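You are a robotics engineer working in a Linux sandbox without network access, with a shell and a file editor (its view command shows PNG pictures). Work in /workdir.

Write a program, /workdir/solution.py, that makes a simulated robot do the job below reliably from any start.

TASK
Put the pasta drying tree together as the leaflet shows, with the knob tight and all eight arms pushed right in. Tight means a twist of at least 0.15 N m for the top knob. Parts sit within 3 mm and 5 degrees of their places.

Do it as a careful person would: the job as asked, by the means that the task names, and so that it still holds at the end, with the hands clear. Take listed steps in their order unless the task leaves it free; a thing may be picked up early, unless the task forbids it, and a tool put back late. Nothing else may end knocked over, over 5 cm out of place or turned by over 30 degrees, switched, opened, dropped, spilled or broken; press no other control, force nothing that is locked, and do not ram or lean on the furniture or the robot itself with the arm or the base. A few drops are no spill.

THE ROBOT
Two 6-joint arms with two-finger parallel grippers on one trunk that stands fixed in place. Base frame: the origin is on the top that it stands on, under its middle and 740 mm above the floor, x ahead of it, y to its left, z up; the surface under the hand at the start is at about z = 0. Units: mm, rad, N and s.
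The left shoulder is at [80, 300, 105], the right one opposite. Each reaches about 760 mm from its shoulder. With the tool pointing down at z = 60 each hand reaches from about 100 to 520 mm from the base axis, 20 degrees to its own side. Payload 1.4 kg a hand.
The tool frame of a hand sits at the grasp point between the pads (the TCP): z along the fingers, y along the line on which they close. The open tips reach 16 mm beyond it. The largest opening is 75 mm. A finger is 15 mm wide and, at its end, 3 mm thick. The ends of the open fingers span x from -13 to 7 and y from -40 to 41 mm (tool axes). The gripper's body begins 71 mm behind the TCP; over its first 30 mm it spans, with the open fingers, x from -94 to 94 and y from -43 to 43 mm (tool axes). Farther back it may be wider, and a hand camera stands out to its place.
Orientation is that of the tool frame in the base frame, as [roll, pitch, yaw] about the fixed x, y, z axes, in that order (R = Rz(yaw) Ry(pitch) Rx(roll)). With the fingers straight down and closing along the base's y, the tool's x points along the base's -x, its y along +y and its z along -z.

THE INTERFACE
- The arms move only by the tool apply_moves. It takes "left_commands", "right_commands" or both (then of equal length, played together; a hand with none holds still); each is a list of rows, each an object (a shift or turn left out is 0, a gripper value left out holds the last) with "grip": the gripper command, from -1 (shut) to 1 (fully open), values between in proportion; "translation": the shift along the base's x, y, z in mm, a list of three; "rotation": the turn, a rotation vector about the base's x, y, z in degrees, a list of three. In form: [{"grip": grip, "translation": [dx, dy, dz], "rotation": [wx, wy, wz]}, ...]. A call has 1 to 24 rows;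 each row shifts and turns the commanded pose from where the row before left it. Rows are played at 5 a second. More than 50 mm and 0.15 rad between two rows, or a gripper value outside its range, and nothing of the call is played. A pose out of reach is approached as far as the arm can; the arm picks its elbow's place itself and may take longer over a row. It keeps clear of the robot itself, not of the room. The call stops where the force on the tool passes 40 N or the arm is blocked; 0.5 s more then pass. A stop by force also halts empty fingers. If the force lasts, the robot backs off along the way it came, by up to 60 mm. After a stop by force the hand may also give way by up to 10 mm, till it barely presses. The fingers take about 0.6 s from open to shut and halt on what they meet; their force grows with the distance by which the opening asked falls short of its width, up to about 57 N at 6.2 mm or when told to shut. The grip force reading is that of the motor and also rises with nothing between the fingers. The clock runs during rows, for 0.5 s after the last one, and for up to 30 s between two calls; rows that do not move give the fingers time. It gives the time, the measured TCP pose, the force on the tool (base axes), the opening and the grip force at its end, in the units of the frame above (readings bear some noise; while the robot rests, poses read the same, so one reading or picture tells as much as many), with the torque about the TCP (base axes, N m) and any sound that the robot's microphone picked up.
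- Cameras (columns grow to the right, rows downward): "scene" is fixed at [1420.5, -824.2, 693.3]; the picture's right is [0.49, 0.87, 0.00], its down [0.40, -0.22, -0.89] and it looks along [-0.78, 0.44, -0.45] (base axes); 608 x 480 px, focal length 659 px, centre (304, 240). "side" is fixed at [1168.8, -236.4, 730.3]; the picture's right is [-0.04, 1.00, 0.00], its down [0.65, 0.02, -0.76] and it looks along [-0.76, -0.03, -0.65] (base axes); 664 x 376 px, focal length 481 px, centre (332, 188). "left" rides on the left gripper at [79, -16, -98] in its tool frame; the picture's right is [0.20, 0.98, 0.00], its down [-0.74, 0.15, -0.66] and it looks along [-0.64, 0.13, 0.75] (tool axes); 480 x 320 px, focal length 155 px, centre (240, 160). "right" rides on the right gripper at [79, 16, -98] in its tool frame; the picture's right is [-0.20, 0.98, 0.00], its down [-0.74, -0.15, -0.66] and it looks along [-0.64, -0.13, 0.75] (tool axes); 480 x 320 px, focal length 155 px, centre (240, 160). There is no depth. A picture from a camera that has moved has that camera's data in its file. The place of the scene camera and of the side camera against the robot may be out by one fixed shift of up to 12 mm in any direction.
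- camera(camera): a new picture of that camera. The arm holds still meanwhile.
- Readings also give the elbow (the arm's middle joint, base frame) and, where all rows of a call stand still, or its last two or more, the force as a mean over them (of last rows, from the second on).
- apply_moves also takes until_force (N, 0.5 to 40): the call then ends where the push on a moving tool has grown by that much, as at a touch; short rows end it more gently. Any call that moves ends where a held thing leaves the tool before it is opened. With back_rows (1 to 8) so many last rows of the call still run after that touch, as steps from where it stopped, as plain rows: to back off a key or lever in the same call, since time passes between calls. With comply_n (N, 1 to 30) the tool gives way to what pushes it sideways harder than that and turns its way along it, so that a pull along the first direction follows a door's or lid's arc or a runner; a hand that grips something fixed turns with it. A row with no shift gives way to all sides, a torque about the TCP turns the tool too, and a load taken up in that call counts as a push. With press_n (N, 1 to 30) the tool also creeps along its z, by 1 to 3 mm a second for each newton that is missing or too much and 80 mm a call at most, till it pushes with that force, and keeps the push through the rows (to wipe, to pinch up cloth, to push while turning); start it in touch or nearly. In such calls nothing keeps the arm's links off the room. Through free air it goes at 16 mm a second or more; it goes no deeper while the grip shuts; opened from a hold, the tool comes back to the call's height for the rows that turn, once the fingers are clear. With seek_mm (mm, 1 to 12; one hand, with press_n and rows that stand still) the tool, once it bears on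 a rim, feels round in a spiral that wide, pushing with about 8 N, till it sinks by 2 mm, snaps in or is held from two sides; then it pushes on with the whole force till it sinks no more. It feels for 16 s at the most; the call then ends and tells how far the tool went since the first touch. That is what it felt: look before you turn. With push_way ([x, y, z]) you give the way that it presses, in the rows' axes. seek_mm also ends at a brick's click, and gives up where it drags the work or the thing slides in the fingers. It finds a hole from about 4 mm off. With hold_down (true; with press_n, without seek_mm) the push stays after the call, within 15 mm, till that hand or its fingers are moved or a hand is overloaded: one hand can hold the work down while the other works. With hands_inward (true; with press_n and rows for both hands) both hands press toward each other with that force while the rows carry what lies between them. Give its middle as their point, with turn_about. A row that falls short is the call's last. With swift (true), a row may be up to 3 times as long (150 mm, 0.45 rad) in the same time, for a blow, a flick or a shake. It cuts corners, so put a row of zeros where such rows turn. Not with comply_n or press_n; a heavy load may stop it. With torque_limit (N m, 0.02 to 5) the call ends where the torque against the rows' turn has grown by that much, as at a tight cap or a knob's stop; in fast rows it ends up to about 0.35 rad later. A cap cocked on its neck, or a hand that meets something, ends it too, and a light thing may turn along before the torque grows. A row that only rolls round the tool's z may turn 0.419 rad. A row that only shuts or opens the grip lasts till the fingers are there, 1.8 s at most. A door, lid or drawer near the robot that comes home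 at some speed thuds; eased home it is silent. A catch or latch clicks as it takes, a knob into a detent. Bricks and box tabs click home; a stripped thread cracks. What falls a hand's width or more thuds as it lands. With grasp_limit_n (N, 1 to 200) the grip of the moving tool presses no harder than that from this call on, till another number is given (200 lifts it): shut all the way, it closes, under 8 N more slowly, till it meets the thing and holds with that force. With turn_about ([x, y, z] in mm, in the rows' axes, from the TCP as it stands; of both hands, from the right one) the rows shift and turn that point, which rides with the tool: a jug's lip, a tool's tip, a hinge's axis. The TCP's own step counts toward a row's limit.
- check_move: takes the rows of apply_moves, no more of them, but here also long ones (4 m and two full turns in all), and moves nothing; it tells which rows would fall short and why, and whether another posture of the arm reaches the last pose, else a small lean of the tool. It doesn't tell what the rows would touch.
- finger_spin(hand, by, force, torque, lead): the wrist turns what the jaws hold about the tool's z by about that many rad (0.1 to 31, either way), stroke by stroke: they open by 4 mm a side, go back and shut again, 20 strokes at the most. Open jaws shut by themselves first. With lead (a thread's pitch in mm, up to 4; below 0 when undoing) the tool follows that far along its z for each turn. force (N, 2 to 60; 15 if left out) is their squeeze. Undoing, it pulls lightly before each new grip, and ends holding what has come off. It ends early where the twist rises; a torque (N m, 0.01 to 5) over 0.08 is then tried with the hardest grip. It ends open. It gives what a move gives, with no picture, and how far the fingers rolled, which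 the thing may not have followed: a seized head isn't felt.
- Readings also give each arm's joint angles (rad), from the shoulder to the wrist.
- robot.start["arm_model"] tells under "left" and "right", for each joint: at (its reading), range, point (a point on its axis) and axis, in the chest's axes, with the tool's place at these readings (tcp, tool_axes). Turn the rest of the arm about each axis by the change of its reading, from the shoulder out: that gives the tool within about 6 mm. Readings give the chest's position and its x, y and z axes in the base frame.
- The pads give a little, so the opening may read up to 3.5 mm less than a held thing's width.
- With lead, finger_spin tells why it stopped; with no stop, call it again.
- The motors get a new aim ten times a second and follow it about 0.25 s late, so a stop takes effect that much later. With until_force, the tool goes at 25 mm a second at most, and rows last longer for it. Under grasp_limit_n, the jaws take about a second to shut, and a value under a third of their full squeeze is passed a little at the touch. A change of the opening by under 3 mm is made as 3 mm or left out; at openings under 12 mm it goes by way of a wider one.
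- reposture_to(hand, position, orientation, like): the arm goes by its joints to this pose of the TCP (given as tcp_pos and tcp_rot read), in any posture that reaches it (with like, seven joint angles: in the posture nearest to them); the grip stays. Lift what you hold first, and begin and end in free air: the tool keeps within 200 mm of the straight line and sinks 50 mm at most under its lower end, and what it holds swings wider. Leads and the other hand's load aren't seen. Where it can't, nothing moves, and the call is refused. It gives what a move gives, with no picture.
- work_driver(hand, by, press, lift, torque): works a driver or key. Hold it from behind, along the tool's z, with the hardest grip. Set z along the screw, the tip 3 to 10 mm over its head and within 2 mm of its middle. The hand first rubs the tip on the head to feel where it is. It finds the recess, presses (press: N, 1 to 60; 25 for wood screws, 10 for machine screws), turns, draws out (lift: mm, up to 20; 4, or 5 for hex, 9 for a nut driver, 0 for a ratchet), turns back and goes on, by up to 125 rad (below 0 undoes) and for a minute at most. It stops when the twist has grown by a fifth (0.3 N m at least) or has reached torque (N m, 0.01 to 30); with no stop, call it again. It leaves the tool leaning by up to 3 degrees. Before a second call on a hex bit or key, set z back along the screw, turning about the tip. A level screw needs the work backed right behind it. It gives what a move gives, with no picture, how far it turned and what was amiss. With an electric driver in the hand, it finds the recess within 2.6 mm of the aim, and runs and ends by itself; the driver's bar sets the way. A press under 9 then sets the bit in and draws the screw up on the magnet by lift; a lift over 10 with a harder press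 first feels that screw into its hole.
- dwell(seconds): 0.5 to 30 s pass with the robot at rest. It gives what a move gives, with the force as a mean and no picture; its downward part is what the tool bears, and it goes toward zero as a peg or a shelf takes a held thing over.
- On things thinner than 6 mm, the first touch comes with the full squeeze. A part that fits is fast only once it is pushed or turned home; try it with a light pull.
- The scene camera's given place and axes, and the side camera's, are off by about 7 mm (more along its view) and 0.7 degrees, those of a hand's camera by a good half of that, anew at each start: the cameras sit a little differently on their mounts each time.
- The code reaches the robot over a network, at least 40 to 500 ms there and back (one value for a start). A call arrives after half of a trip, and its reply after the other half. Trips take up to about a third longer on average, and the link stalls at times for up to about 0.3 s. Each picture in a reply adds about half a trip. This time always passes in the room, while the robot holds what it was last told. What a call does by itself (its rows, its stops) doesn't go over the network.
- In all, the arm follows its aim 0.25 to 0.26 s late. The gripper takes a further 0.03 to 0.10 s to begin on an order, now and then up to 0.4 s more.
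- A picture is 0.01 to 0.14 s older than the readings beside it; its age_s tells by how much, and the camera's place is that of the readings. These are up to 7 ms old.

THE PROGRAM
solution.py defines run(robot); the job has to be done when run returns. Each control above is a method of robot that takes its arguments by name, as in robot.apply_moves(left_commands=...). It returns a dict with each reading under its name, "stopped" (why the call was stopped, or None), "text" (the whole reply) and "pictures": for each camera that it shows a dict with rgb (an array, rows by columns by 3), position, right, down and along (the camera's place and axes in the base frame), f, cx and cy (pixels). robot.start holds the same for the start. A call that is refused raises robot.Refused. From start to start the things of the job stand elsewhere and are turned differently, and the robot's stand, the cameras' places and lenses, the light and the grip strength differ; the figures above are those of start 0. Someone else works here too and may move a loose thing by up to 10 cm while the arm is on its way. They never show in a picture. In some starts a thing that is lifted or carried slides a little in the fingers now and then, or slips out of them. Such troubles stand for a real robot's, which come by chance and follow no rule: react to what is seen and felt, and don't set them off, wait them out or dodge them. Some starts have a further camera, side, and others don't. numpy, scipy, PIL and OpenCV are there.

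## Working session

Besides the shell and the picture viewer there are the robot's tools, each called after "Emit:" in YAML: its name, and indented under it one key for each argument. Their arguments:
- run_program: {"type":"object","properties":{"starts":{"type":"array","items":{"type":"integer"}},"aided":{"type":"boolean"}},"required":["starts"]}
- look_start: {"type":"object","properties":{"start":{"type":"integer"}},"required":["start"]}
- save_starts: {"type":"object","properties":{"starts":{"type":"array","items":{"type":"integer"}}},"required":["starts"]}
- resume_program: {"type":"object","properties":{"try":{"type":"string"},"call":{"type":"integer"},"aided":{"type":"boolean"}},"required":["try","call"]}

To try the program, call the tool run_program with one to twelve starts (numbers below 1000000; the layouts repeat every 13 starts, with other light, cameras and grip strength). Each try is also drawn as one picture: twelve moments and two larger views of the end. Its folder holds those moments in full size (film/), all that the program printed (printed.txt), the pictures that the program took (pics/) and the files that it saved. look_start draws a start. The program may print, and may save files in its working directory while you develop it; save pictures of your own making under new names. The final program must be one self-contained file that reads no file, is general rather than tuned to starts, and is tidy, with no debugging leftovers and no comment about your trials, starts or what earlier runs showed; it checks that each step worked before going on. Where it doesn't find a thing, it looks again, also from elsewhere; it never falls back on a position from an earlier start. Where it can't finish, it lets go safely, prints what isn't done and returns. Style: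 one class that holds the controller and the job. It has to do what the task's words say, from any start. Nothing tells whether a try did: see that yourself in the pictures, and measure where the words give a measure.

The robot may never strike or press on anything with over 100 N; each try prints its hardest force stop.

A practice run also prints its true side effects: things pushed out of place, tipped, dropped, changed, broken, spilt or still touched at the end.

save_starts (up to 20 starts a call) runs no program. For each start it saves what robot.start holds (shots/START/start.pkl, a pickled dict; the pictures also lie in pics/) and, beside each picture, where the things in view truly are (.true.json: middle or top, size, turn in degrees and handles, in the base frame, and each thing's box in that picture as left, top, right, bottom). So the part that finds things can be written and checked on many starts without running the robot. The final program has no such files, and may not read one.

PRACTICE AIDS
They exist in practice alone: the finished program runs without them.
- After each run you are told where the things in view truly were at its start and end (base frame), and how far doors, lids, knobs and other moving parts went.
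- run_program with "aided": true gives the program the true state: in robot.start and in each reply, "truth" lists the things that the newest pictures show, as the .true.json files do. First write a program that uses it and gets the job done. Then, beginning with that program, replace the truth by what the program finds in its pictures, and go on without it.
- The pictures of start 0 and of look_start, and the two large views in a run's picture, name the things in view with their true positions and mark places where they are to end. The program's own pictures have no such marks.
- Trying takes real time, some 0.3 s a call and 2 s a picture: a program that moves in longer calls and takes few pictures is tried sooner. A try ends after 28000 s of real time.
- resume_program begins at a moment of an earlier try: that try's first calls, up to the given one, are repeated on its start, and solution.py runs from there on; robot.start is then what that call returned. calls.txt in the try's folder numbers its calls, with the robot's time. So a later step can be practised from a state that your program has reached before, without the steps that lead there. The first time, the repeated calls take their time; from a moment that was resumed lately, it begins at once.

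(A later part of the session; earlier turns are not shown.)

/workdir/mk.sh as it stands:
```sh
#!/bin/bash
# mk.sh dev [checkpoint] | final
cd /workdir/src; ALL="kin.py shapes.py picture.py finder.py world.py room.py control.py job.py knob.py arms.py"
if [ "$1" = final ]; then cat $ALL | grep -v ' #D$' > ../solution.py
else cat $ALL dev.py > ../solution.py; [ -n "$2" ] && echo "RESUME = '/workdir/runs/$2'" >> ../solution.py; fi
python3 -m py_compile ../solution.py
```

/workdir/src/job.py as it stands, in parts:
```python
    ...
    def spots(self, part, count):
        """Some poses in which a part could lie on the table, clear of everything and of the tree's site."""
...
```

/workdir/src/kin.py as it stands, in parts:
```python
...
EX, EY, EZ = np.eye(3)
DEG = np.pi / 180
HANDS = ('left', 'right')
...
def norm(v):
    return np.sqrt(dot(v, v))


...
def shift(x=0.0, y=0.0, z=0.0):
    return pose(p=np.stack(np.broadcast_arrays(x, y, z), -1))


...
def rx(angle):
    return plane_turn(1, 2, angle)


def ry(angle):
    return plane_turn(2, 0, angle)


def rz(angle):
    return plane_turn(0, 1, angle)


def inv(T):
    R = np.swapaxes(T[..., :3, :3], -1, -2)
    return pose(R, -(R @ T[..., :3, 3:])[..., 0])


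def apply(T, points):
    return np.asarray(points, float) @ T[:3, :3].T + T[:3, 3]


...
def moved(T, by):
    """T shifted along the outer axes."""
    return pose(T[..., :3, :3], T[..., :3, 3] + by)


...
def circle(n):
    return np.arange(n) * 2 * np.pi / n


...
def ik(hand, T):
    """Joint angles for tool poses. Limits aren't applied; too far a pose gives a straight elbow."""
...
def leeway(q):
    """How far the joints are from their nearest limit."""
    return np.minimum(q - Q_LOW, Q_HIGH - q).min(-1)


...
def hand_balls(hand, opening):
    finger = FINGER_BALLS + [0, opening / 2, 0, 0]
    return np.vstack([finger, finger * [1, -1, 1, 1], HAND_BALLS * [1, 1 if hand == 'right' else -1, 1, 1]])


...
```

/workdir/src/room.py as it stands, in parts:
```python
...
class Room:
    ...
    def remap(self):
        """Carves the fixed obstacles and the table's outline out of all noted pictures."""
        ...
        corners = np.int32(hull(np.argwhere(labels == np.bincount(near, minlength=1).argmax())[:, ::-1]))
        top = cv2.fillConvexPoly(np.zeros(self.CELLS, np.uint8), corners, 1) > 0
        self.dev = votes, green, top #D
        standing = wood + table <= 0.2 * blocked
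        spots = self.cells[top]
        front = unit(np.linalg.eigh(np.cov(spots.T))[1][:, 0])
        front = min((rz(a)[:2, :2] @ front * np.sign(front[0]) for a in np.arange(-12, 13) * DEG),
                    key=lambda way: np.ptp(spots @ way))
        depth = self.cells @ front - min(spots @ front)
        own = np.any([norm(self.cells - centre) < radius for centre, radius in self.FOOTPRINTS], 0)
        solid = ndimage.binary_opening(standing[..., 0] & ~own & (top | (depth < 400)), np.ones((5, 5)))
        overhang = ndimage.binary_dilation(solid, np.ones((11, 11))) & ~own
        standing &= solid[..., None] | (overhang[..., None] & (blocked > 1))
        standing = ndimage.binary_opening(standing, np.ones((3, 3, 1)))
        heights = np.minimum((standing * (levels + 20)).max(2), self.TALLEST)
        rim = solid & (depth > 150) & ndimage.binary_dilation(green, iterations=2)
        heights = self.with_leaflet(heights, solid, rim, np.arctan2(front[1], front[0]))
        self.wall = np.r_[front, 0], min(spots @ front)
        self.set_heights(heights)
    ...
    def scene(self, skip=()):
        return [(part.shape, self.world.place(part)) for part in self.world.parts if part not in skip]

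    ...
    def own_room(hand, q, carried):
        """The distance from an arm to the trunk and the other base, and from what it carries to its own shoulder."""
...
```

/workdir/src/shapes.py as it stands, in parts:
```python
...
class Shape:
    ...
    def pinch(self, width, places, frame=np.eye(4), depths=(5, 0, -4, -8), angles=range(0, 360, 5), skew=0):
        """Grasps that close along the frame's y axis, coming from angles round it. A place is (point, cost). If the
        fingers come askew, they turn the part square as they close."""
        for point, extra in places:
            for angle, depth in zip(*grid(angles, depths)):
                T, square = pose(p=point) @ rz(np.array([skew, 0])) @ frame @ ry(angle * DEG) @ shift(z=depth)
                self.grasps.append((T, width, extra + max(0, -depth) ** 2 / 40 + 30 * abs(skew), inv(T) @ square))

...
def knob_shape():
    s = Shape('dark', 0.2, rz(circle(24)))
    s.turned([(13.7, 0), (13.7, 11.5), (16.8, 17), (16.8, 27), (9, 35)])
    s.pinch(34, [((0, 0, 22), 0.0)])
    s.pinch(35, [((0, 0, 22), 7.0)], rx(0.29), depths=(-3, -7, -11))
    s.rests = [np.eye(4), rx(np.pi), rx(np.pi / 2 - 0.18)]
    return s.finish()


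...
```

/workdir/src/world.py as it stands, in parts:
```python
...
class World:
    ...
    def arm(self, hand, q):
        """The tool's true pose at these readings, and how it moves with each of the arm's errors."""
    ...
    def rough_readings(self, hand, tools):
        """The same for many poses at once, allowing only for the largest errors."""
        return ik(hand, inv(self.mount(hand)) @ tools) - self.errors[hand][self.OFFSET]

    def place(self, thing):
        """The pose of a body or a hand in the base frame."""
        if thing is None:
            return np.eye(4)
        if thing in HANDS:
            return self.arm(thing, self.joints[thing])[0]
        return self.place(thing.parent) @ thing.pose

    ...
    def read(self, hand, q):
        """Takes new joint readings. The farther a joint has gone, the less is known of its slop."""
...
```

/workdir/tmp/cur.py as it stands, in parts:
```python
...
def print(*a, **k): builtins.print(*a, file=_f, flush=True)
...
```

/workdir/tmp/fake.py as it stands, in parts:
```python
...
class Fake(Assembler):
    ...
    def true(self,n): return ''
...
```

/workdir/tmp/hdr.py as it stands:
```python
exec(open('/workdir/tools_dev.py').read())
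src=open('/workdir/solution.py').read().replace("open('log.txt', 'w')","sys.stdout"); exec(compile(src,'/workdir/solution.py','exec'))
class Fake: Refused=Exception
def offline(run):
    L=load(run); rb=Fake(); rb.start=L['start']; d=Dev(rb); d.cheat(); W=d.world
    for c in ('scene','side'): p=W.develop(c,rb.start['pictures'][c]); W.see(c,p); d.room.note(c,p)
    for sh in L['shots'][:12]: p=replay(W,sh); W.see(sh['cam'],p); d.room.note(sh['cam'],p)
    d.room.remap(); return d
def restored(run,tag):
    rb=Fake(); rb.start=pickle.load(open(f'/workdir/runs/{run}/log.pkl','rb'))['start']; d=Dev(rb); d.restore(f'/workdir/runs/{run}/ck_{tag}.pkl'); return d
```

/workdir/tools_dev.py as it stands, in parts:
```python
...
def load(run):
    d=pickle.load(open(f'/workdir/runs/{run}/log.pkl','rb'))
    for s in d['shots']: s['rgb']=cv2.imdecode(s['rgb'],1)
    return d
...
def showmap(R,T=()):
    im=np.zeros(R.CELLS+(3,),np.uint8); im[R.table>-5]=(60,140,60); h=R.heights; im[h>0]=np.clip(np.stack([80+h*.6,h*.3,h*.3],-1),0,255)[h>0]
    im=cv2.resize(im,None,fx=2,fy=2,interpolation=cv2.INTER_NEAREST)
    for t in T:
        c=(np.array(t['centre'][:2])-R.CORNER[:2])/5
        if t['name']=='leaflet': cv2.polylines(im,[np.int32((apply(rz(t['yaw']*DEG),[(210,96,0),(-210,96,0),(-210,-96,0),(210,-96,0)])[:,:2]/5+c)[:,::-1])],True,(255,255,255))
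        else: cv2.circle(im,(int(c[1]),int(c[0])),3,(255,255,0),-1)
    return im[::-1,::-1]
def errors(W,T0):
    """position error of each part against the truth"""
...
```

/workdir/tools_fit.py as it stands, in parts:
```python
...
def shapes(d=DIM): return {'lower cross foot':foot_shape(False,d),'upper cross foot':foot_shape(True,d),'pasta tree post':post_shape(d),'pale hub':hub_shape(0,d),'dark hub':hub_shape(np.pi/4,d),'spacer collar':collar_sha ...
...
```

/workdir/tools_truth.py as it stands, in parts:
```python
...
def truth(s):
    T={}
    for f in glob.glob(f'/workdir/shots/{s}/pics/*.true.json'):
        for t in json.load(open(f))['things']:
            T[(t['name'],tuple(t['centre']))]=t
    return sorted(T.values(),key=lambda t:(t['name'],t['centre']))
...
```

View /workdir/tmp/m.png

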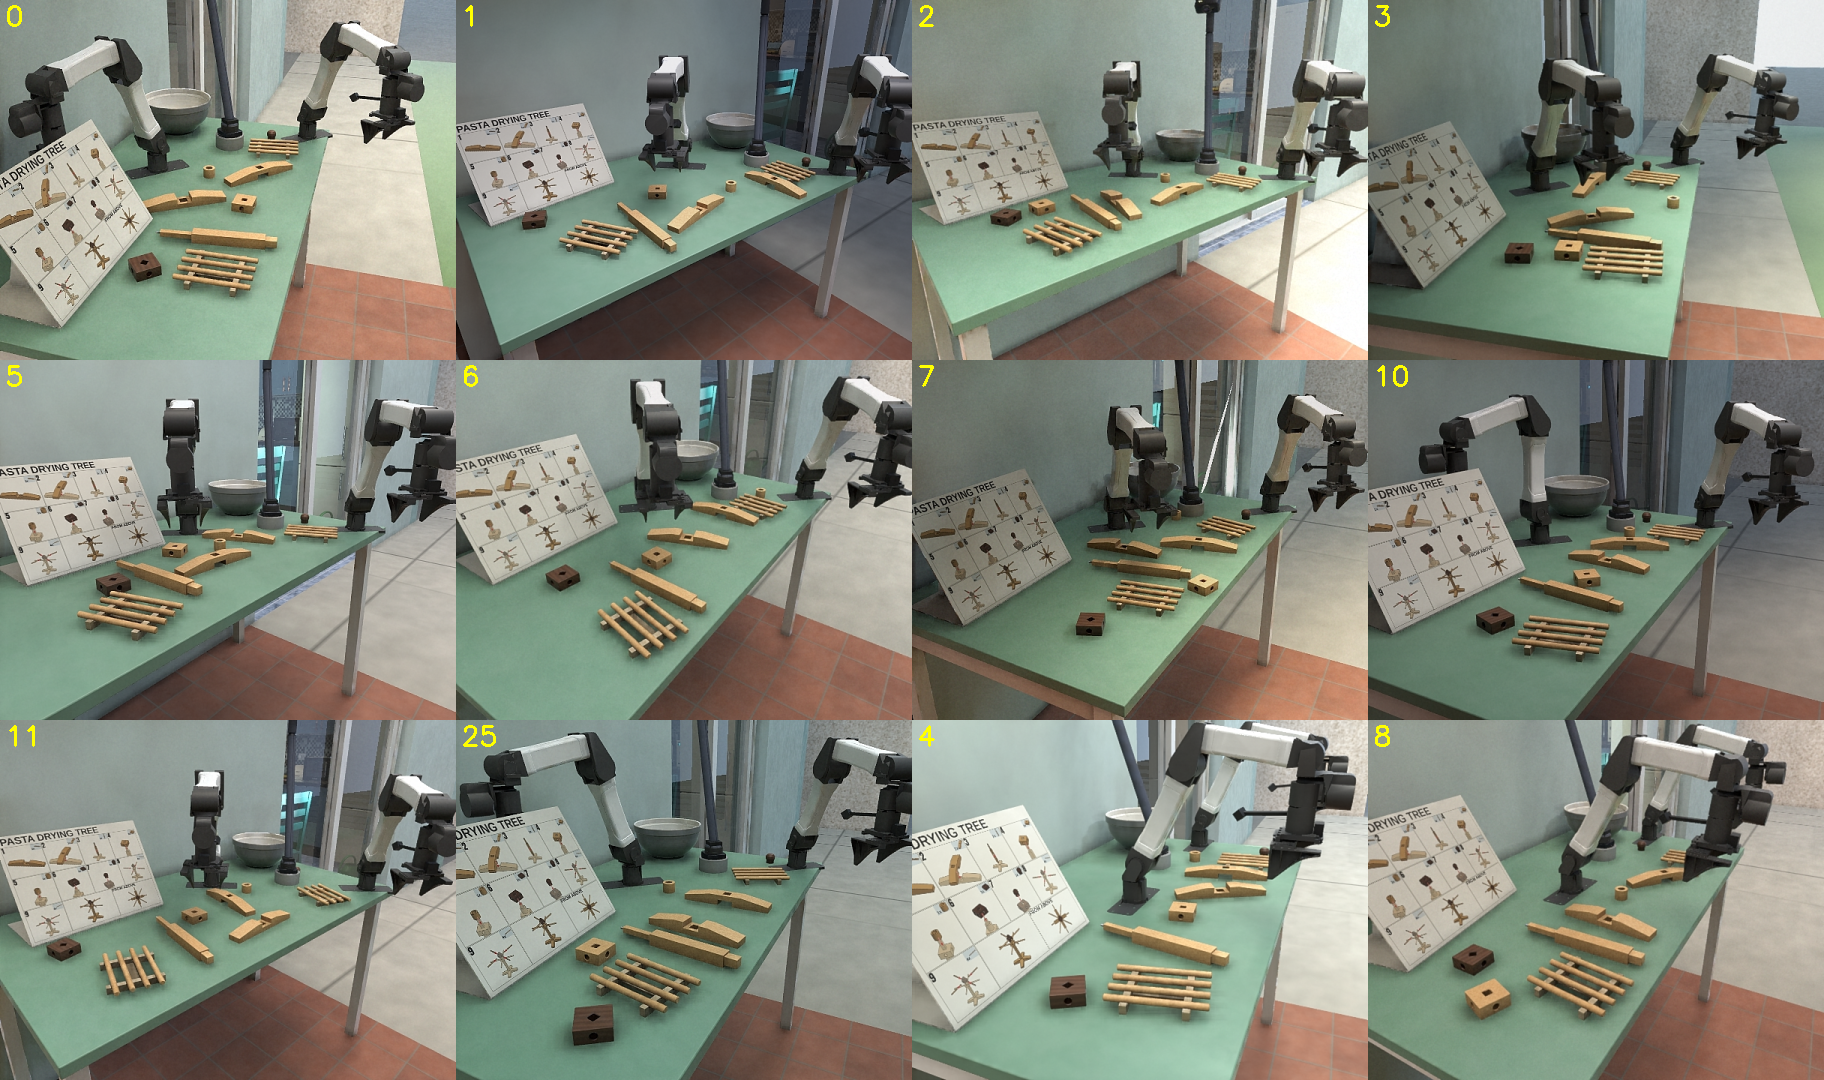

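```bash
cd /workdir && python3 - <<'E'
p='src/room.py'; s=open(p).read()
s=s.replace('''        depth = self.cells @ front - min(spots @ front)
        own =''','''        depth, side = self.cells @ front - min(spots @ front), front[::-1] * [-1, 1]
        behind = (depth < 400) & (self.cells @ side > min(spots @ side)) & (self.cells @ side < max(spots @ side))
        own =''')
s=s.replace("& ~own & (top | (depth < 400)), np.ones((5, 5)))","& ~own & (top | behind), np.ones((5, 5)))")
open(p,'w').write(s)
E
./mk.sh dev; cat > tmp/k5.py <<'E'
exec(open('/workdir/tmp/hdr.py').read())
d=restored('038_start25',768); W=d.world; R=d.room; R.remap(); part=W.part['knob']; builtins.print(W.place(part)[:3,3])
cv2.imwrite('tmp/m.png',showmap(R,truth(25))[...,::-1])
rng=np.random.default_rng(0); n=400000
az,tilt,side,depth,h=rng.uniform(0,6.29,n),rng.uniform(-.9,.9,n),rng.choice([0,.29,-.29,.15,-.15,.4,-.4],n),rng.choice([0,-4,-8,-12],n),22
tools=W.place(part)@shift(z=h)@rz(az)@rx(side)@ry(np.pi+tilt)@shift(z=depth)
op=56
for hand in HANDS:
    q=ik(hand,tools); ok=leeway(q)>2*DEG
    own=R.own_room(hand,q[ok],hand_balls(hand,op)); idx=np.flatnonzero(ok)[own>-4]
    T=tools[idx]; S=np.array([T,T@shift(z=-58),moved(T,40*EZ)]); Q=ik(hand,S)
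    rooms=np.array([R.rooms(hand,x,hand_balls(hand,op),R.scene([part])) for x in Q]); lee=leeway(W.rough_readings(hand,S)).min(0)/DEG
    for nm,worst in (('all',rooms.min((0,2))),('nolift',rooms[:2].min((0,2)))):
     for sd in (0,.15,.29,.4):
        g=(np.abs(side[idx])==sd)&(lee>4)
        if g.any():
            i=np.flatnonzero(g)[worst[g].argmax()]; k=idx[i]
            print(nm,hand,sd,rooms[:,i,:3].round().tolist(),(q[k]/DEG).round(),'tilt %.0f depth %d lee %.0f'%(tilt[k]/DEG,depth[k],lee[i]))
print({h:W.errors[h][W.OFFSET]/DEG for h in HANDS})
E
timeout 550 ./py tmp/k5.py
```

```text
[-19.96 237.66   0.  ]
all left 0 [[16.0, 45.0, 5.0], [45.0, 45.0, 45.0], [45.0, 45.0, 6.0]] [-136.    8.  131.   70.    3.   -4.] tilt 29 depth -12 lee 4
all left 0.15 [[12.0, 45.0, 9.0], [45.0, 45.0, 45.0], [45.0, 45.0, 12.0]] [-143.    8.  131.   70.   -4.  -11.] tilt 28 depth -12 lee 4
all left 0.29 [[9.0, 45.0, 10.0], [45.0, 45.0, 29.0], [45.0, 45.0, 10.0]] [-141.  -11.  139.   66.   10.   39.] tilt 6 depth -12 lee 7
all left 0.4 [[7.0, 45.0, 18.0], [45.0, 45.0, 30.0], [45.0, 45.0, 15.0]] [-131.  -10.  139.   67.   16.   46.] tilt 0 depth -12 lee 6
nolift left 0 [[9.0, 45.0, 8.0], [45.0, 44.0, 45.0], [45.0, 45.0, -2.0]] [-137.   13.  130.   70.    2.   -3.] tilt 34 depth -4 lee 4
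nolift left 0.15 [[12.0, 45.0, 9.0], [45.0, 45.0, 45.0], [45.0, 45.0, 12.0]] [-143.    8.  131.   70.   -4.  -11.] tilt 28 depth -12 lee 4
nolift left 0.29 [[9.0, 45.0, 9.0], [45.0, 45.0, 21.0], [45.0, 45.0, 7.0]] [-138.  -15.  141.   66.   12.   43.] tilt 1 depth -12 lee 7
nolift left 0.4 [[7.0, 45.0, 18.0], [45.0, 45.0, 30.0], [45.0, 45.0, 15.0]] [-131.  -10.  139.   67.   16.   46.] tilt 0 depth -12 lee 6
all right 0 [[15.0, 45.0, -18.0], [45.0, 45.0, -2.0], [45.0, 45.0, -7.0]] [101.  37.  84.  20.  11.  13.] tilt -40 depth -12 lee 46
all right 0.15 [[12.0, 45.0, -5.0], [45.0, 45.0, 6.0], [45.0, 45.0, -5.0]] [ 99.  55.  44.  63. -11. -56.] tilt -19 depth -12 lee 10
all right 0.29 [[9.0, 45.0, 10.0], [45.0, 45.0, 22.0], [45.0, 45.0, 21.0]] [ 100.   48.   59.   57.   -9. -101.] tilt -6 depth -12 lee 17
all right 0.4 [[6.0, 45.0, 7.0], [45.0, 45.0, 11.0], [45.0, 45.0, 13.0]] [ 100.   40.   75.   44.  -10. -109.] tilt -2 depth -12 lee 9
nolift right 0 [[15.0, 45.0, -18.0], [45.0, 45.0, -2.0], [45.0, 45.0, -7.0]] [101.  37.  84.  20.  11.  13.] tilt -40 depth -12 lee 46
nolift right 0.15 [[12.0, 45.0, -4.0], [45.0, 45.0, 8.0], [45.0, 45.0, -16.0]] [ 99.  56.  43.  63. -10. -54.] tilt -18 depth -12 lee 5
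nolift right 0.29 [[9.0, 45.0, 10.0], [45.0, 45.0, 22.0], [45.0, 45.0, 21.0]] [ 100.   48.   59.   57.   -9. -101.] tilt -6 depth -12 lee 17
nolift right 0.4 [[6.0, 45.0, 7.0], [45.0, 45.0, 11.0], [45.0, 45.0, 13.0]] [ 100.   40.   75.   44.  -10. -109.] tilt -2 depth -12 lee 9
{'left': array([ 0.08, -0.18,  0.24, -0.42, -0.7 , -1.32]), 'right': array([ 0.2 ,  0.39,  0.  , -0.94, -0.02, -1.73])}
```

```bash
cd /workdir && python3 - <<'E'
p='src/shapes.py'; s=open(p).read()
s=s.replace("""    s.pinch(35, [((0, 0, 22), 7.0)], rx(0.29), depths=(-3, -7, -11))
""","""    for lean in (0.29, -0.29):
        s.pinch(35, [((0, 0, 22), 7.0)], rx(lean), depths=(-3, -7, -11), angles=range(120, 241, 4))
""")
open(p,'w').write(s)
E
./mk.sh dev; cat tmp/sh.py | head -20; sed -n '/fit the knob 1/,/tighten the knob 1/p' runs/038_start24/log.txt | grep -v -E "FETCH|centred" | cut -c1-220 | head -50; ./py tmp/sh.py 038_start24 99 100 101 102 103 104
```

```text
# sh.py RUN shot... : montage with model overlay (red = seen, blue = not)
exec(open('/workdir/tools_dev.py').read())
d=pickle.load(open(f'/workdir/runs/{sys.argv[1]}/log.pkl','rb'))
W=World(d['start'],np.random.default_rng(0)); SH={b.name:b.shape for b in W.bodies if b.shape}
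import os; K=float(os.environ.get('K',1.3)); ims=[]
for i in map(int,sys.argv[2:]):
    s=d['shots'][i-1]; im=cv2.resize(cv2.imdecode(s['rgb'],1),None,fx=K,fy=K,interpolation=cv2.INTER_CUBIC)
    txt=[]
    for name,T,seen,fit in s.get('parts',()):
        sh=SH[name]
        if not len(sh.edges) or os.environ.get('RAW'): continue
        X=inv(s['camera'])@T; eye=inv(X)[:3,3]; P=sh.contours(eye)[0]; P=P[~sh.hides(eye,P)][::2]; c=apply(X,P); c=c[c[:,2]>20]
        for u in (np.array([s['cx'],s['cy']])+s['f']*c[:,:2]/c[:,2:])*K:
            if abs(u).max()<3000: cv2.circle(im,tuple(int(x) for x in u),0,(0,0,255) if seen else (255,0,0),-1)
        if fit and name!='dowel': txt.append('%s%s'%(name,fit))
    print(i,s['cam'],'call',s['n'],*txt)
    cv2.putText(im,'%d %s'%(i,s['cam']),(4,16),0,.55,(0,255,255),2); ims.append(im)
h=max(i.shape[0] for i in ims); w=max(i.shape[1] for i in ims); ims=[np.pad(i,((0,h-i.shape[0]),(0,w-i.shape[1]),(0,0))) for i in ims]
n=min(len(ims),int(os.environ.get('C',2))); ims+=[0*ims[0]]*(-len(ims)%n)
cv2.imwrite('/workdir/tmp/m.png',np.vstack([np.hstack(ims[i:i+n]) for i in range(0,len(ims),n)]))
[297 #98 t=670] STEP fit the knob 1
[297 #98 t=670] TAKE right knob [   0.79   -2.96   24.57 -111.75   85.75   52.11] [126.04   8.33 129.88   3.82  35.37  36.58]
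[309 #103 t=693] FAILURE the knob doesn't show
[309 #103 t=693] STEP fit the knob 2
[316 #107 t=708] TAKE right knob [   0.79   -2.96   24.57 -111.75   85.75   52.11] [125.99   8.24 130.     3.76  35.34  36.53]
[324 #112 t=722] FAILURE the knob doesn't show
[324 #112 t=722] STEP fit the knob 3
[330 #116 t=729] TAKE left knob [  0.     0.    22.    97.53  97.53 -45.48] [-124.98  -19.19  157.77   -8.38   -5.29   -4.47]
[332 #116 t=748] FAILURE there is no free way for the right arm
[332 #116 t=748] STEP fit the knob 4
[338 #120 t=758] TAKE left knob [  2.88   4.7   26.31 130.82  44.04 -51.63] [-111.79  -19.9   157.44   -2.86   28.86   46.79]
[340 #120 t=777] FAILURE there is no free way for the right arm
[340 #120 t=777] STEP fit the knob 5
[346 #124 t=786] TAKE left knob [ -0.67   2.48  25.06  88.27 115.04 -32.13] [-129.04  -13.07  145.86   10.18  -16.35  -20.48]
[348 #124 t=804] FAILURE there is no free way for the right arm
[348 #124 t=804] STEP fit the knob 6
[358 #128 t=833] TAKE left knob [  0.73   2.73  24.83 115.37  88.52 -47.79] [-118.07  -17.49  152.31    1.17   10.54   10.71]
[364 #129 t=853] hover [-0.34 -0.96  0.33  0.03  0.    0.01] [0.43 0.79 0.51 0.27 0.33 5.01]
[369 #130 t=859] at grasp [-1.48 -0.88 -0.59  0.05  0.45 -0.26]
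[373 #131 t=864] lifted 32.3 [-1.86 -0.3  -1.84  0.13  0.25 -0.09] [0.35 0.87 0.45 1.39 0.58 0.54]
[374 #131 t=872] FAILURE there is no free way for the left arm
[374 #131 t=872] STEP fit the knob 7
[391 #136 t=916] put knob [ 3.13 -0.91  0.17 -0.71 -0.88  0.07]
[394 #137 t=920] TAKE right knob [  0.     0.    22.   -35.16 131.22  14.56] [ 37.32 -22.72 150.83  47.28 -44.81 -83.48]
[401 #138 t=941] hover [-0.24  0.26  0.22  0.02  0.    0.02] [0.5  0.36 0.34 0.16 0.14 2.51]
[406 #139 t=948] at grasp [-2.04 -0.23 -2.17  0.5  -0.23 -0.62]
[409 #140 t=952] lifted 32.3 [-2.28 -0.01 -1.83  0.07  0.31 -0.08] [0.78 0.43 0.34 0.73 1.16 0.54]
[409 #140 t=952] first turn 8
[416 #143 t=967] MATE knob ['right', 'left'] [ 0.05  0.48 22.44] [ 33.04  -4.79  70.48  73.46 -21.65 -22.85]
[426 #145 t=989]   eased -4 (0, 0) [ 0.14 -0.71 -0.63] [0.2, 0.5, 3.8]
[428 #147 t=989]   looked [ 0.37  0.01 -0.94] True True
[434 #149 t=998] SEATED knob 0 [-0.03  0.09 -0.78  0.21 -0.4  -0.  ] [([304.0, -86.0, 315.0], 109.0, 0)]
[434 #149 t=998] STEP tighten the knob 1
99 right call 305 upper foot(np.float64(0.0), 22) knob(np.float64(0.0), 114)
100 right call 306 upper foot(np.float64(0.0), 22) knob(np.float64(0.0), 114)
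101 right call 307 upper foot(np.float64(0.0), 22) knob(np.float64(0.0), 114)
102 scene call 308 lower foot(np.float64(0.91), 148) upper foot(np.float64(0.98), 303) post(np.float64(0.93), 180) pale hub(np.float64(0.97), 102) collar(np.float64(0.97), 39) dark hub(np.float64(0.94), 165)
103 side call 309 lower foot(np.float64(0.7), 134) upper foot(np.float64(0.92), 198) post(np.float64(0.96), 146) pale hub(np.float64(0.86), 82) dark hub(np.float64(0.83), 108) knob(np.float64(0.9), 21)
104 scene call 313 lower foot(np.float64(0.9), 148) upper foot(np.float64(0.98), 303) post(np.float64(0.94), 180) pale hub(np.float64(0.94), 102) collar(np.float64(0.99), 39) dark hub(np.float64(0.95), 165)
```

View /workdir/tmp/m.png

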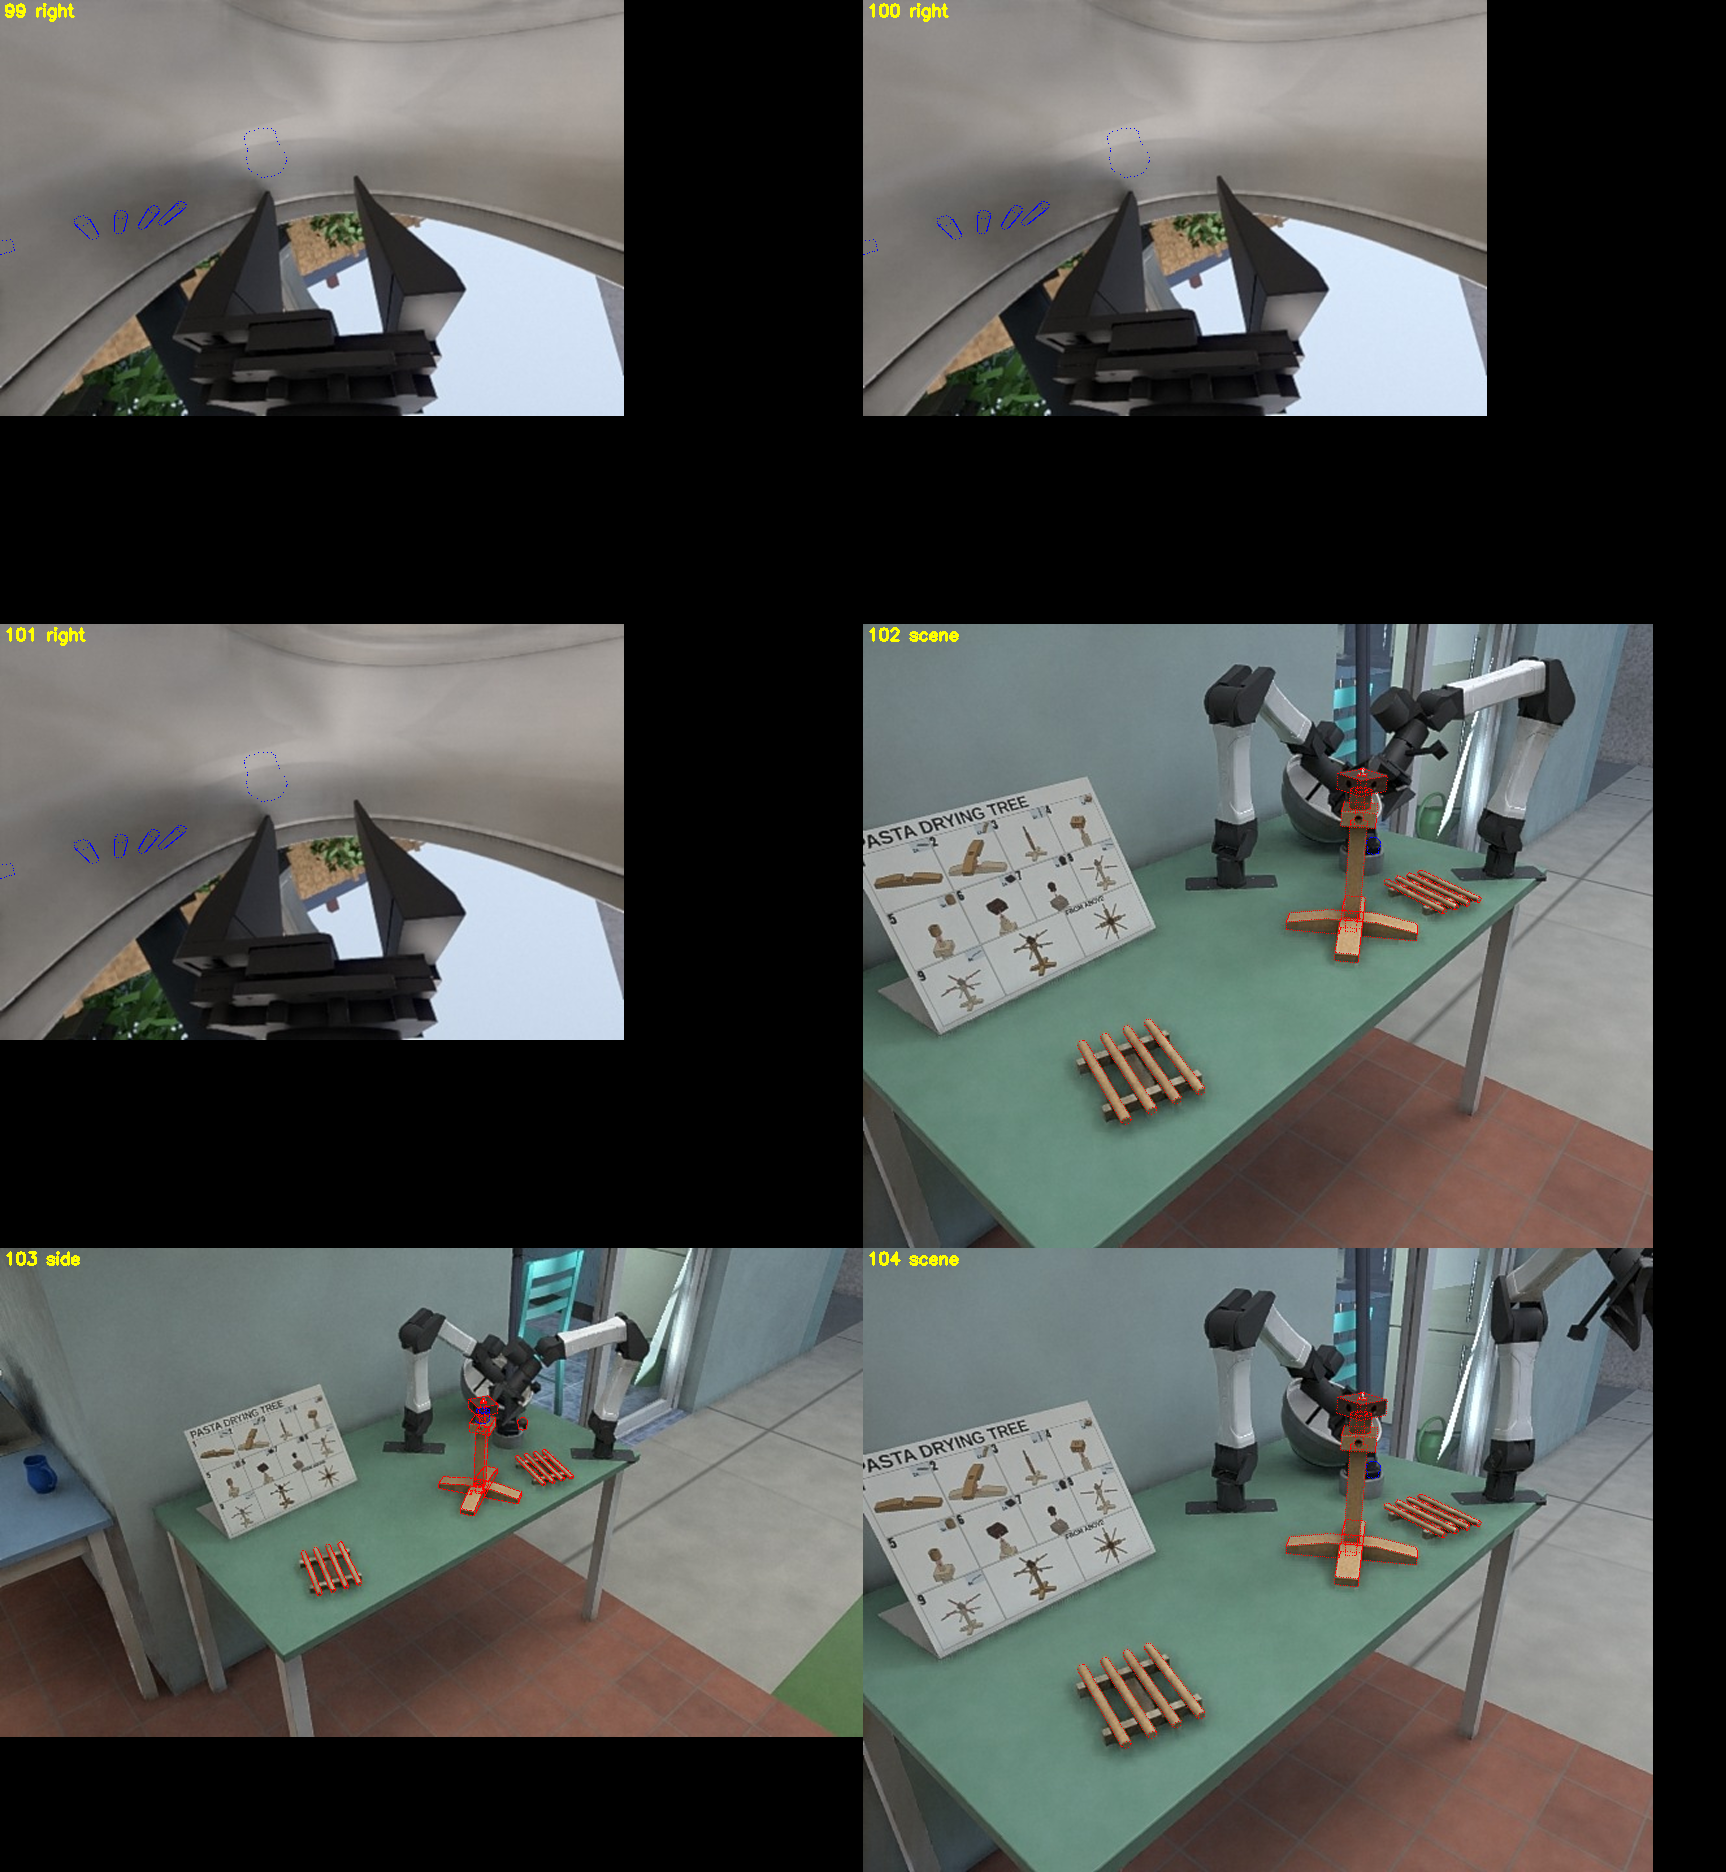

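```bash
cd /workdir
./py -c "
import json
for s in (25,24,14,17,21):
    for c in ('scene','side'):
      try: t=json.load(open(f'shots/{s}/pics/000_{c}.true.json'))
      except: continue
      t=t if isinstance(t,list) else t.get('things',t)
      print(s,c,[x for x in t if x['name'] not in ('drying arm','top knob','pale hub','dark hub','spacer collar','lower cross foot','upper cross foot','pasta tree post','leaflet')][:3])
" | cut -c1-600; grep -n "def develop" -A48 src/world.py; cat tmp/b1?.txt
```

```text
25 scene []
25 side []
24 scene [{'name': 'dowel rest', 'centre': [179.0, 104.0, 8.0], 'size': [112.0, 128.0, 17.0], 'yaw': -154.0, 'tilt': 0, 'foot_top_z': [0.0, 17.0], 'box': [404, 196, 469, 225]}]
24 side [{'name': 'dowel rest', 'centre': [179.0, 104.0, 8.0], 'size': [112.0, 128.0, 17.0], 'yaw': -154.0, 'tilt': 0, 'foot_top_z': [0.0, 17.0], 'box': [396, 159, 439, 183]}]
14 scene [{'name': 'dowel rest', 'centre': [629.0, -432.0, 8.0], 'size': [112.0, 128.0, 17.0], 'yaw': -102.0, 'tilt': 0, 'foot_top_z': [0.0, 17.0], 'box': [242, 314, 320, 376]}]
14 side [{'name': 'dowel rest', 'centre': [629.0, -432.0, 8.0], 'size': [112.0, 128.0, 17.0], 'yaw': -102.0, 'tilt': 0, 'foot_top_z': [0.0, 17.0], 'box': [229, 240, 288, 288]}]
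17 scene [{'name': 'dowel rest', 'centre': [272.0, 104.0, 8.0], 'size': [112.0, 128.0, 17.0], 'yaw': -175.0, 'tilt': 0, 'foot_top_z': [0.0, 17.0], 'box': [401, 242, 427, 250]}]
17 side [{'name': 'dowel rest', 'centre': [272.0, 104.0, 8.0], 'size': [112.0, 128.0, 17.0], 'yaw': -175.0, 'tilt': 0, 'foot_top_z': [0.0, 17.0], 'box': [400, 269, 464, 329]}]
21 scene [{'name': 'dowel rest', 'centre': [291.0, 90.0, 8.0], 'size': [112.0, 128.0, 17.0], 'yaw': -177.0, 'tilt': 0, 'foot_top_z': [0.0, 17.0], 'box': [394, 164, 419, 185]}]
21 side [{'name': 'dowel rest', 'centre': [291.0, 90.0, 8.0], 'size': [112.0, 128.0, 17.0], 'yaw': -177.0, 'tilt': 0, 'foot_top_z': [0.0, 17.0], 'box': [394, 116, 426, 149]}]
232:    def develop(self, name, shot):
233-        """Makes a picture ready for matching, and takes the arm's readings from it. Until a camera has had a good
234-        look at the table, the least red tone just in front of the robot is taken for the table's."""
235-        picture = Picture(shot)
236-        if name in HANDS:
237-            self.read(name, ik(name, picture.pose @ inv(self.mounts[name])))
238-        count, tones = self.table_tones.get(name, (1000, (-0.19, -0.17, 4.8)))
239-        if count < 15000:
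240-            near = norm(picture.on_plane(self.place(self.cameras[name])) - [170, -170]) < 270
241-            shown = picture.tones[near & ~self.covered(name, picture) & (picture.tones[..., 2] > 3.7)]
242-            table = shown[shown[:, 0] < np.percentile(shown[:, 0], 25) + 0.05] if len(shown) else shown
243-            if len(table) > count:
244-                self.table_tones[name] = count, tones = len(table), np.median(table, 0)
245-        picture.classify(tones)
246-        return picture
247-
248-    def take(self, H, fit, X, floor):
249-        """Corrects the filter by a fit, allowing for errors that all its edges have in common."""
250-        view = adjoint(inv(X))
251-        distance = norm(X[:3, 3])
252-        common = np.diag(floor ** 2) + view @ np.diag(sigmas((0, 0, 0.003 * distance), 0.04) ** 2) @ view.T
253-        soften = np.linalg.inv(np.eye(6) + fit[2] @ common)
254-        self.correct(H, soften @ fit[2], soften @ fit[3])
255-
256-    def see_fingers(self, hand, picture):
257-        """Learns how a hand's camera sits from where it shows the fingers."""
258-        camera = self.cameras[hand]
259-        H, X = -adjoint(inv(self.place(hand))) @ (self.sway(camera) - self.sway(hand)), inv(camera.pose)
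260-        fit = match(picture, fingers_shape(round(self.opening[hand], 1)), X, H @ self.cov @ H.T,
261-                    self.screen(hand, [hand]), self.rng)
262-        if fit and fit[1] > 0.7:
263-            self.take(H, fit, X, sigmas(1.2, 0.6))
264-            self.calibrations[hand] += 1
265-
266-    def together(self, parts):
267-        """The shape of some parts as they lie, in the first one's frame."""
268-        back = inv(self.place(parts[0]))
269-        return Group([(part.shape, back @ self.place(part)) for part in parts]) if parts[1:] else parts[0].shape
270-
271-    def family(self, root):
272-        """A body and all that rests on it."""
273-        return [root] + [body for body in self.bodies if root in body.stack()[1:]]
274-
275-    def see_parts(self, name, picture, parts, share=0.6, length=20, floor=sigmas(0.15, 0.15)):
276-        """Matches parts as one, and takes the fit if that share of their edges is found. Gives the share found,
277-        or None if too little is in view."""
278-        camera, T = self.cameras[name], self.place(parts[0])
279-        X = inv(self.place(camera)) @ T
280-        H = adjoint(inv(T)) @ (np.mean([self.sway(part) for part in parts], 0) - self.sway(camera))
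(481, 'apply_moves', 'apply_moves')
038_start22 155
(483, 'apply_moves', 'apply_moves')
038_start17 188
(481, 'check_move', 'check_move')
038_start25 169
```

```bash
cd /workdir && sed -n 1,60p src/picture.py; cat > tmp/v3.py <<'E'
exec(open('/workdir/tmp/hdr.py').read())
rn=sys.argv[1]; d=restored(rn,int(sys.argv[2])); R=d.room; W=d.world
L=pickle.load(open(f'/workdir/runs/{rn}/log.pkl','rb'))
P=np.array([-190,-60,60.]); ims=[]
for i,(name,q,f,centre,kinds) in enumerate(R.views):
    C=W.cameras[name].pose; C=C if q is None else W.arm(name,q)[0]@C
    s=apply(inv(C),P); u=centre+f*s[:2]/s[2]
    if s[2]>30 and 0<u[0]<kinds.shape[1] and 0<u[1]<kinds.shape[0]:
        if q is None: rgb=np.asarray(L['start']['pictures'][name]['rgb'])[...,::-1]
        else: rgb=cv2.imdecode(min((x for x in L['shots'] if x['cam']==name),key=lambda x:norm(x['joints'][name]-q))['rgb'],1)
        k=np.array([(0,0,0),(0,0,255),(0,200,255),(0,200,0)],np.uint8)[kinds]
        r=int(f*190/s[2]); crop=lambda im:cv2.resize(cv2.getRectSubPix(np.ascontiguousarray(im),(2*r,2*r),tuple(u)),(200,200),interpolation=0)
        im=np.vstack([crop(rgb),crop(k)]); cv2.putText(im,'%d %s %.0f'%(i,name,norm(s)),(3,14),0,.5,(255,255,0)); ims.append(im)
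n=6; ims+=[0*ims[0]]*(-len(ims)%n); cv2.imwrite('/workdir/tmp/m.png',np.vstack([np.hstack(ims[i:i+n]) for i in range(0,len(ims),n)])); builtins.print(len(R.views))
E
./py tmp/v3.py 038_start24 297
```

```text
# ---------------------------------------------------------------- pictures

def ramp(value, zero, one):
    return np.clip((value - zero) / (one - zero), 0, 1)


class Picture:
    """A camera picture with its pinhole model; the pose has x right, y down and z along the view."""

    WAYS = 8

    def __init__(self, shot):
        self.image = cv2.GaussianBlur(np.asarray(shot['rgb'], np.float32), (0, 0), 0.6)
        self.f = shot['f']
        self.centre = np.array([shot['cx'] - 0.5, shot['cy'] - 0.5])
        self.size = np.array(self.image.shape[1::-1])
        u, _, vt = np.linalg.svd(np.stack([shot['right'], shot['down'], shot['along']], 1))
        self.pose = pose(u @ vt, shot['position'])
        red, green, blue = np.log(self.image + 4).transpose(2, 0, 1)
        self.tones = np.stack([red - green, blue - green, green], -1)
        self.gain = 1 / np.clip(cv2.blur(self.image.mean(2), (5, 5)) / 80, 0.35, 1)
        across, down = (cv2.Sobel(self.image, cv2.CV_32F, i, 1 - i) * self.gain[..., None] / 8 for i in (1, 0))
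        xx, xy, yy = (np.sum(a * b, 2) for a, b in ((across, across), (across, down), (down, down)))
        steps = [np.sqrt(np.abs(np.cos(a) ** 2 * xx + np.sin(2 * a) * xy + np.sin(a) ** 2 * yy), dtype=np.float32)
                 for a in circle(self.WAYS) / 2]
        self.edges = np.array([cv2.GaussianBlur(ramp(step - steps[i - self.WAYS // 2], 1.0, 9.0), (0, 0), 1.0)
                               for i, step in enumerate(steps)])
        self.colours = {}

    def classify(self, table):
        """Tells wood, table and robot apart, given the table's tones in this camera."""
        red, blue, light = (self.tones - np.float32(table)).transpose(2, 0, 1)
        glare = ramp(self.image[..., 0], 238, 248) * ramp(blue, 0.09, 0.03)
        wood = np.maximum(glare, ramp(red - 0.7 * blue, 0.2, 0.34) * ramp(red, 0.1, 0.2))
        self.colours = {'wood': wood, 'pale': wood * ramp(light, -2.6, -2.1),
                        'dark': np.maximum(wood * ramp(light, 0.2, -0.1), ramp(light, -0.9, -1.3)),
                        'robot': ramp(light, 0.0, -0.4) * ramp(red, 0.42, 0.32),
                        'table': ramp(np.hypot(red, 0.8 * blue), 0.11, 0.07) * ramp(light, -1.3, -1.0)}

    def project(self, points):
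        return self.centre + self.f * points[..., :2] / np.maximum(points[..., 2:], 1e-3)

    def inside(self, pixels, border=2):
        return np.all((pixels >= border) & (pixels <= self.size - 1 - border), -1)

    def sample(self, image, pixels):
        pixels = np.ascontiguousarray(pixels, np.float32)
        return cv2.remap(image, pixels, None, cv2.INTER_LINEAR, borderMode=cv2.BORDER_REPLICATE)

    def on_plane(self, camera, height=0.0):
        """Where each pixel's ray meets a level plane; far away if it doesn't."""
        flat = (np.stack(np.meshgrid(*map(np.arange, self.size)), -1) - self.centre) / self.f
        rays = flat @ camera[:3, :2].T + camera[:3, 2]
        return camera[:2, 3] + rays[..., :2] * (camera[2, 3] - height) / np.maximum(-rays[..., 2:], 1e-3)


class Outline:
    """The edges that a shape shows in a picture, and their fit to that picture."""
14
```

View /workdir/tmp/m.png

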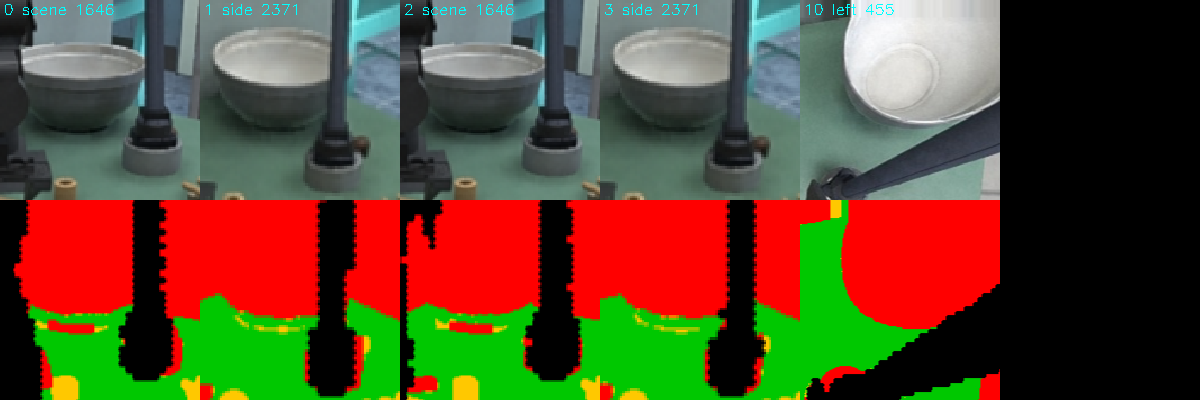

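```bash
cd /workdir && cat > tmp/bowl.py <<'E'
exec(open('/workdir/tmp/hdr.py').read())
from scipy.optimize import minimize
out={}; ims=[]
for s in (14,16,17,18,19,20,21,22,23,24,25,26):
    rn=f'038_start{s}'; ck=min(int(f.split('_')[-1][:-4]) for f in glob.glob(f'runs/{rn}/ck_*')) if (glob:=__import__('glob')) else 0
    d=restored(rn,ck); R=d.room; W=d.world; L=pickle.load(open(f'/workdir/runs/{rn}/log.pkl','rb')); V=[]
    for name,q,f,centre,kinds in R.views[2 if 'side' in W.cameras else 1:]:
        C=W.cameras[name].pose; C=C if q is None else W.arm(name,q)[0]@C
        if q is None: rgb=np.asarray(L['start']['pictures'][name]['rgb'])[...,::-1].copy()
        else: rgb=cv2.imdecode(min((x for x in L['shots'] if x['cam']==name),key=lambda x:norm(x['joints'][name]-q))['rgb'],1)
        g=cv2.GaussianBlur(np.log(rgb.mean(2)+10).astype(np.float32),(0,0),1.0); e=np.minimum(np.hypot(cv2.Sobel(g,-1,1,0),cv2.Sobel(g,-1,0,1)),.8)
        V.append((name,inv(C),f,centre,cv2.GaussianBlur(e,(0,0),1.0),rgb))
    ring=rz(circle(60))[:,:3,0]
    def px(v,p):
        c=apply(v[1],np.array([p[0],p[1],p[2]])+p[3]*ring); return v[3]+v[2]*c[:,:2]/np.maximum(c[:,2:],1)
    def score(p): return -sum(ndimage.map_coordinates(v[4],px(v,p).T[::-1],order=1,cval=.15).mean() for v in V if v[0]!='right')
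    front=R.wall[0][:2]; side=front[::-1]*[-1,1]; spots=R.cells[R.dev[2]] if R.dev else R.cells[R.table>-5]
    c0=front*(R.wall[1]+130)+side*((spots@side).max()-150)
    cand=[(*(c0+(a,b)),h,r) for a in range(-160,161,8) for b in range(-160,161,8) for h in (112,) for r in (122,)]
    best=sorted(cand,key=score)[:4]; r=min((minimize(score,b,method='Nelder-Mead',options=dict(initial_simplex=b+np.vstack([np.zeros(4),5*np.eye(4)]))) for b in np.array(best)),key=lambda r:r.fun)
    out[s%13]=r.x; builtins.print(s,s%13,r.x.round(),'depth %.0f from end %.0f'%(r.x[:2]@front-R.wall[1],(spots@side).max()-r.x[:2]@side),'ang %.0f'%(np.arctan2(*front[::-1])/DEG))
    v=V[0]; u=px(v,r.x); im=cv2.resize(v[5],None,fx=3,fy=3)
    for a in u: cv2.circle(im,tuple(np.int32(a*3+1)),1,(0,0,255),-1)
    ims.append(cv2.getRectSubPix(im,(280,200),tuple(u.mean(0)*3+[0,40])))
pickle.dump(out,open('tmp/bowls.pkl','wb')); cv2.imwrite('tmp/m.png',np.vstack([np.hstack(ims[i:i+4]) for i in (0,4,8)]))
E
timeout 570 ./py tmp/bowl.py
```

```text
14 1 [-246.  -94.  122.  133.] depth 156 from end 154 ang 45
16 3 [-246.  -97.  125.  128.] depth 159 from end 178 ang 45
17 4 [-135.  202.  124.  127.] depth 184 from end 178 ang -0
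18 5 [-246.  -99.  123.  129.] depth 162 from end 184 ang 45
19 6 [-241.  -93.  125.  131.] depth 169 from end 247 ang 45
20 7 [-100.  -87.  109.  117.] depth 258 from end 259 ang 45
21 8 [-131.  210.  127.  130.] depth 162 from end 165 ang -1
22 9 [-141.  205.  123.  128.] depth 153 from end 174 ang 0
23 10 [-238.  -93.  126.  131.] depth 162 from end 181 ang 45
24 11 [-245.  -97.  123.  129.] depth 154 from end 229 ang 45
25 12 [-242.  -97.  127.  129.] depth 157 from end 180 ang 45
26 0 [-234.  -85.  127.  128.] depth 162 from end 181 ang 44
```

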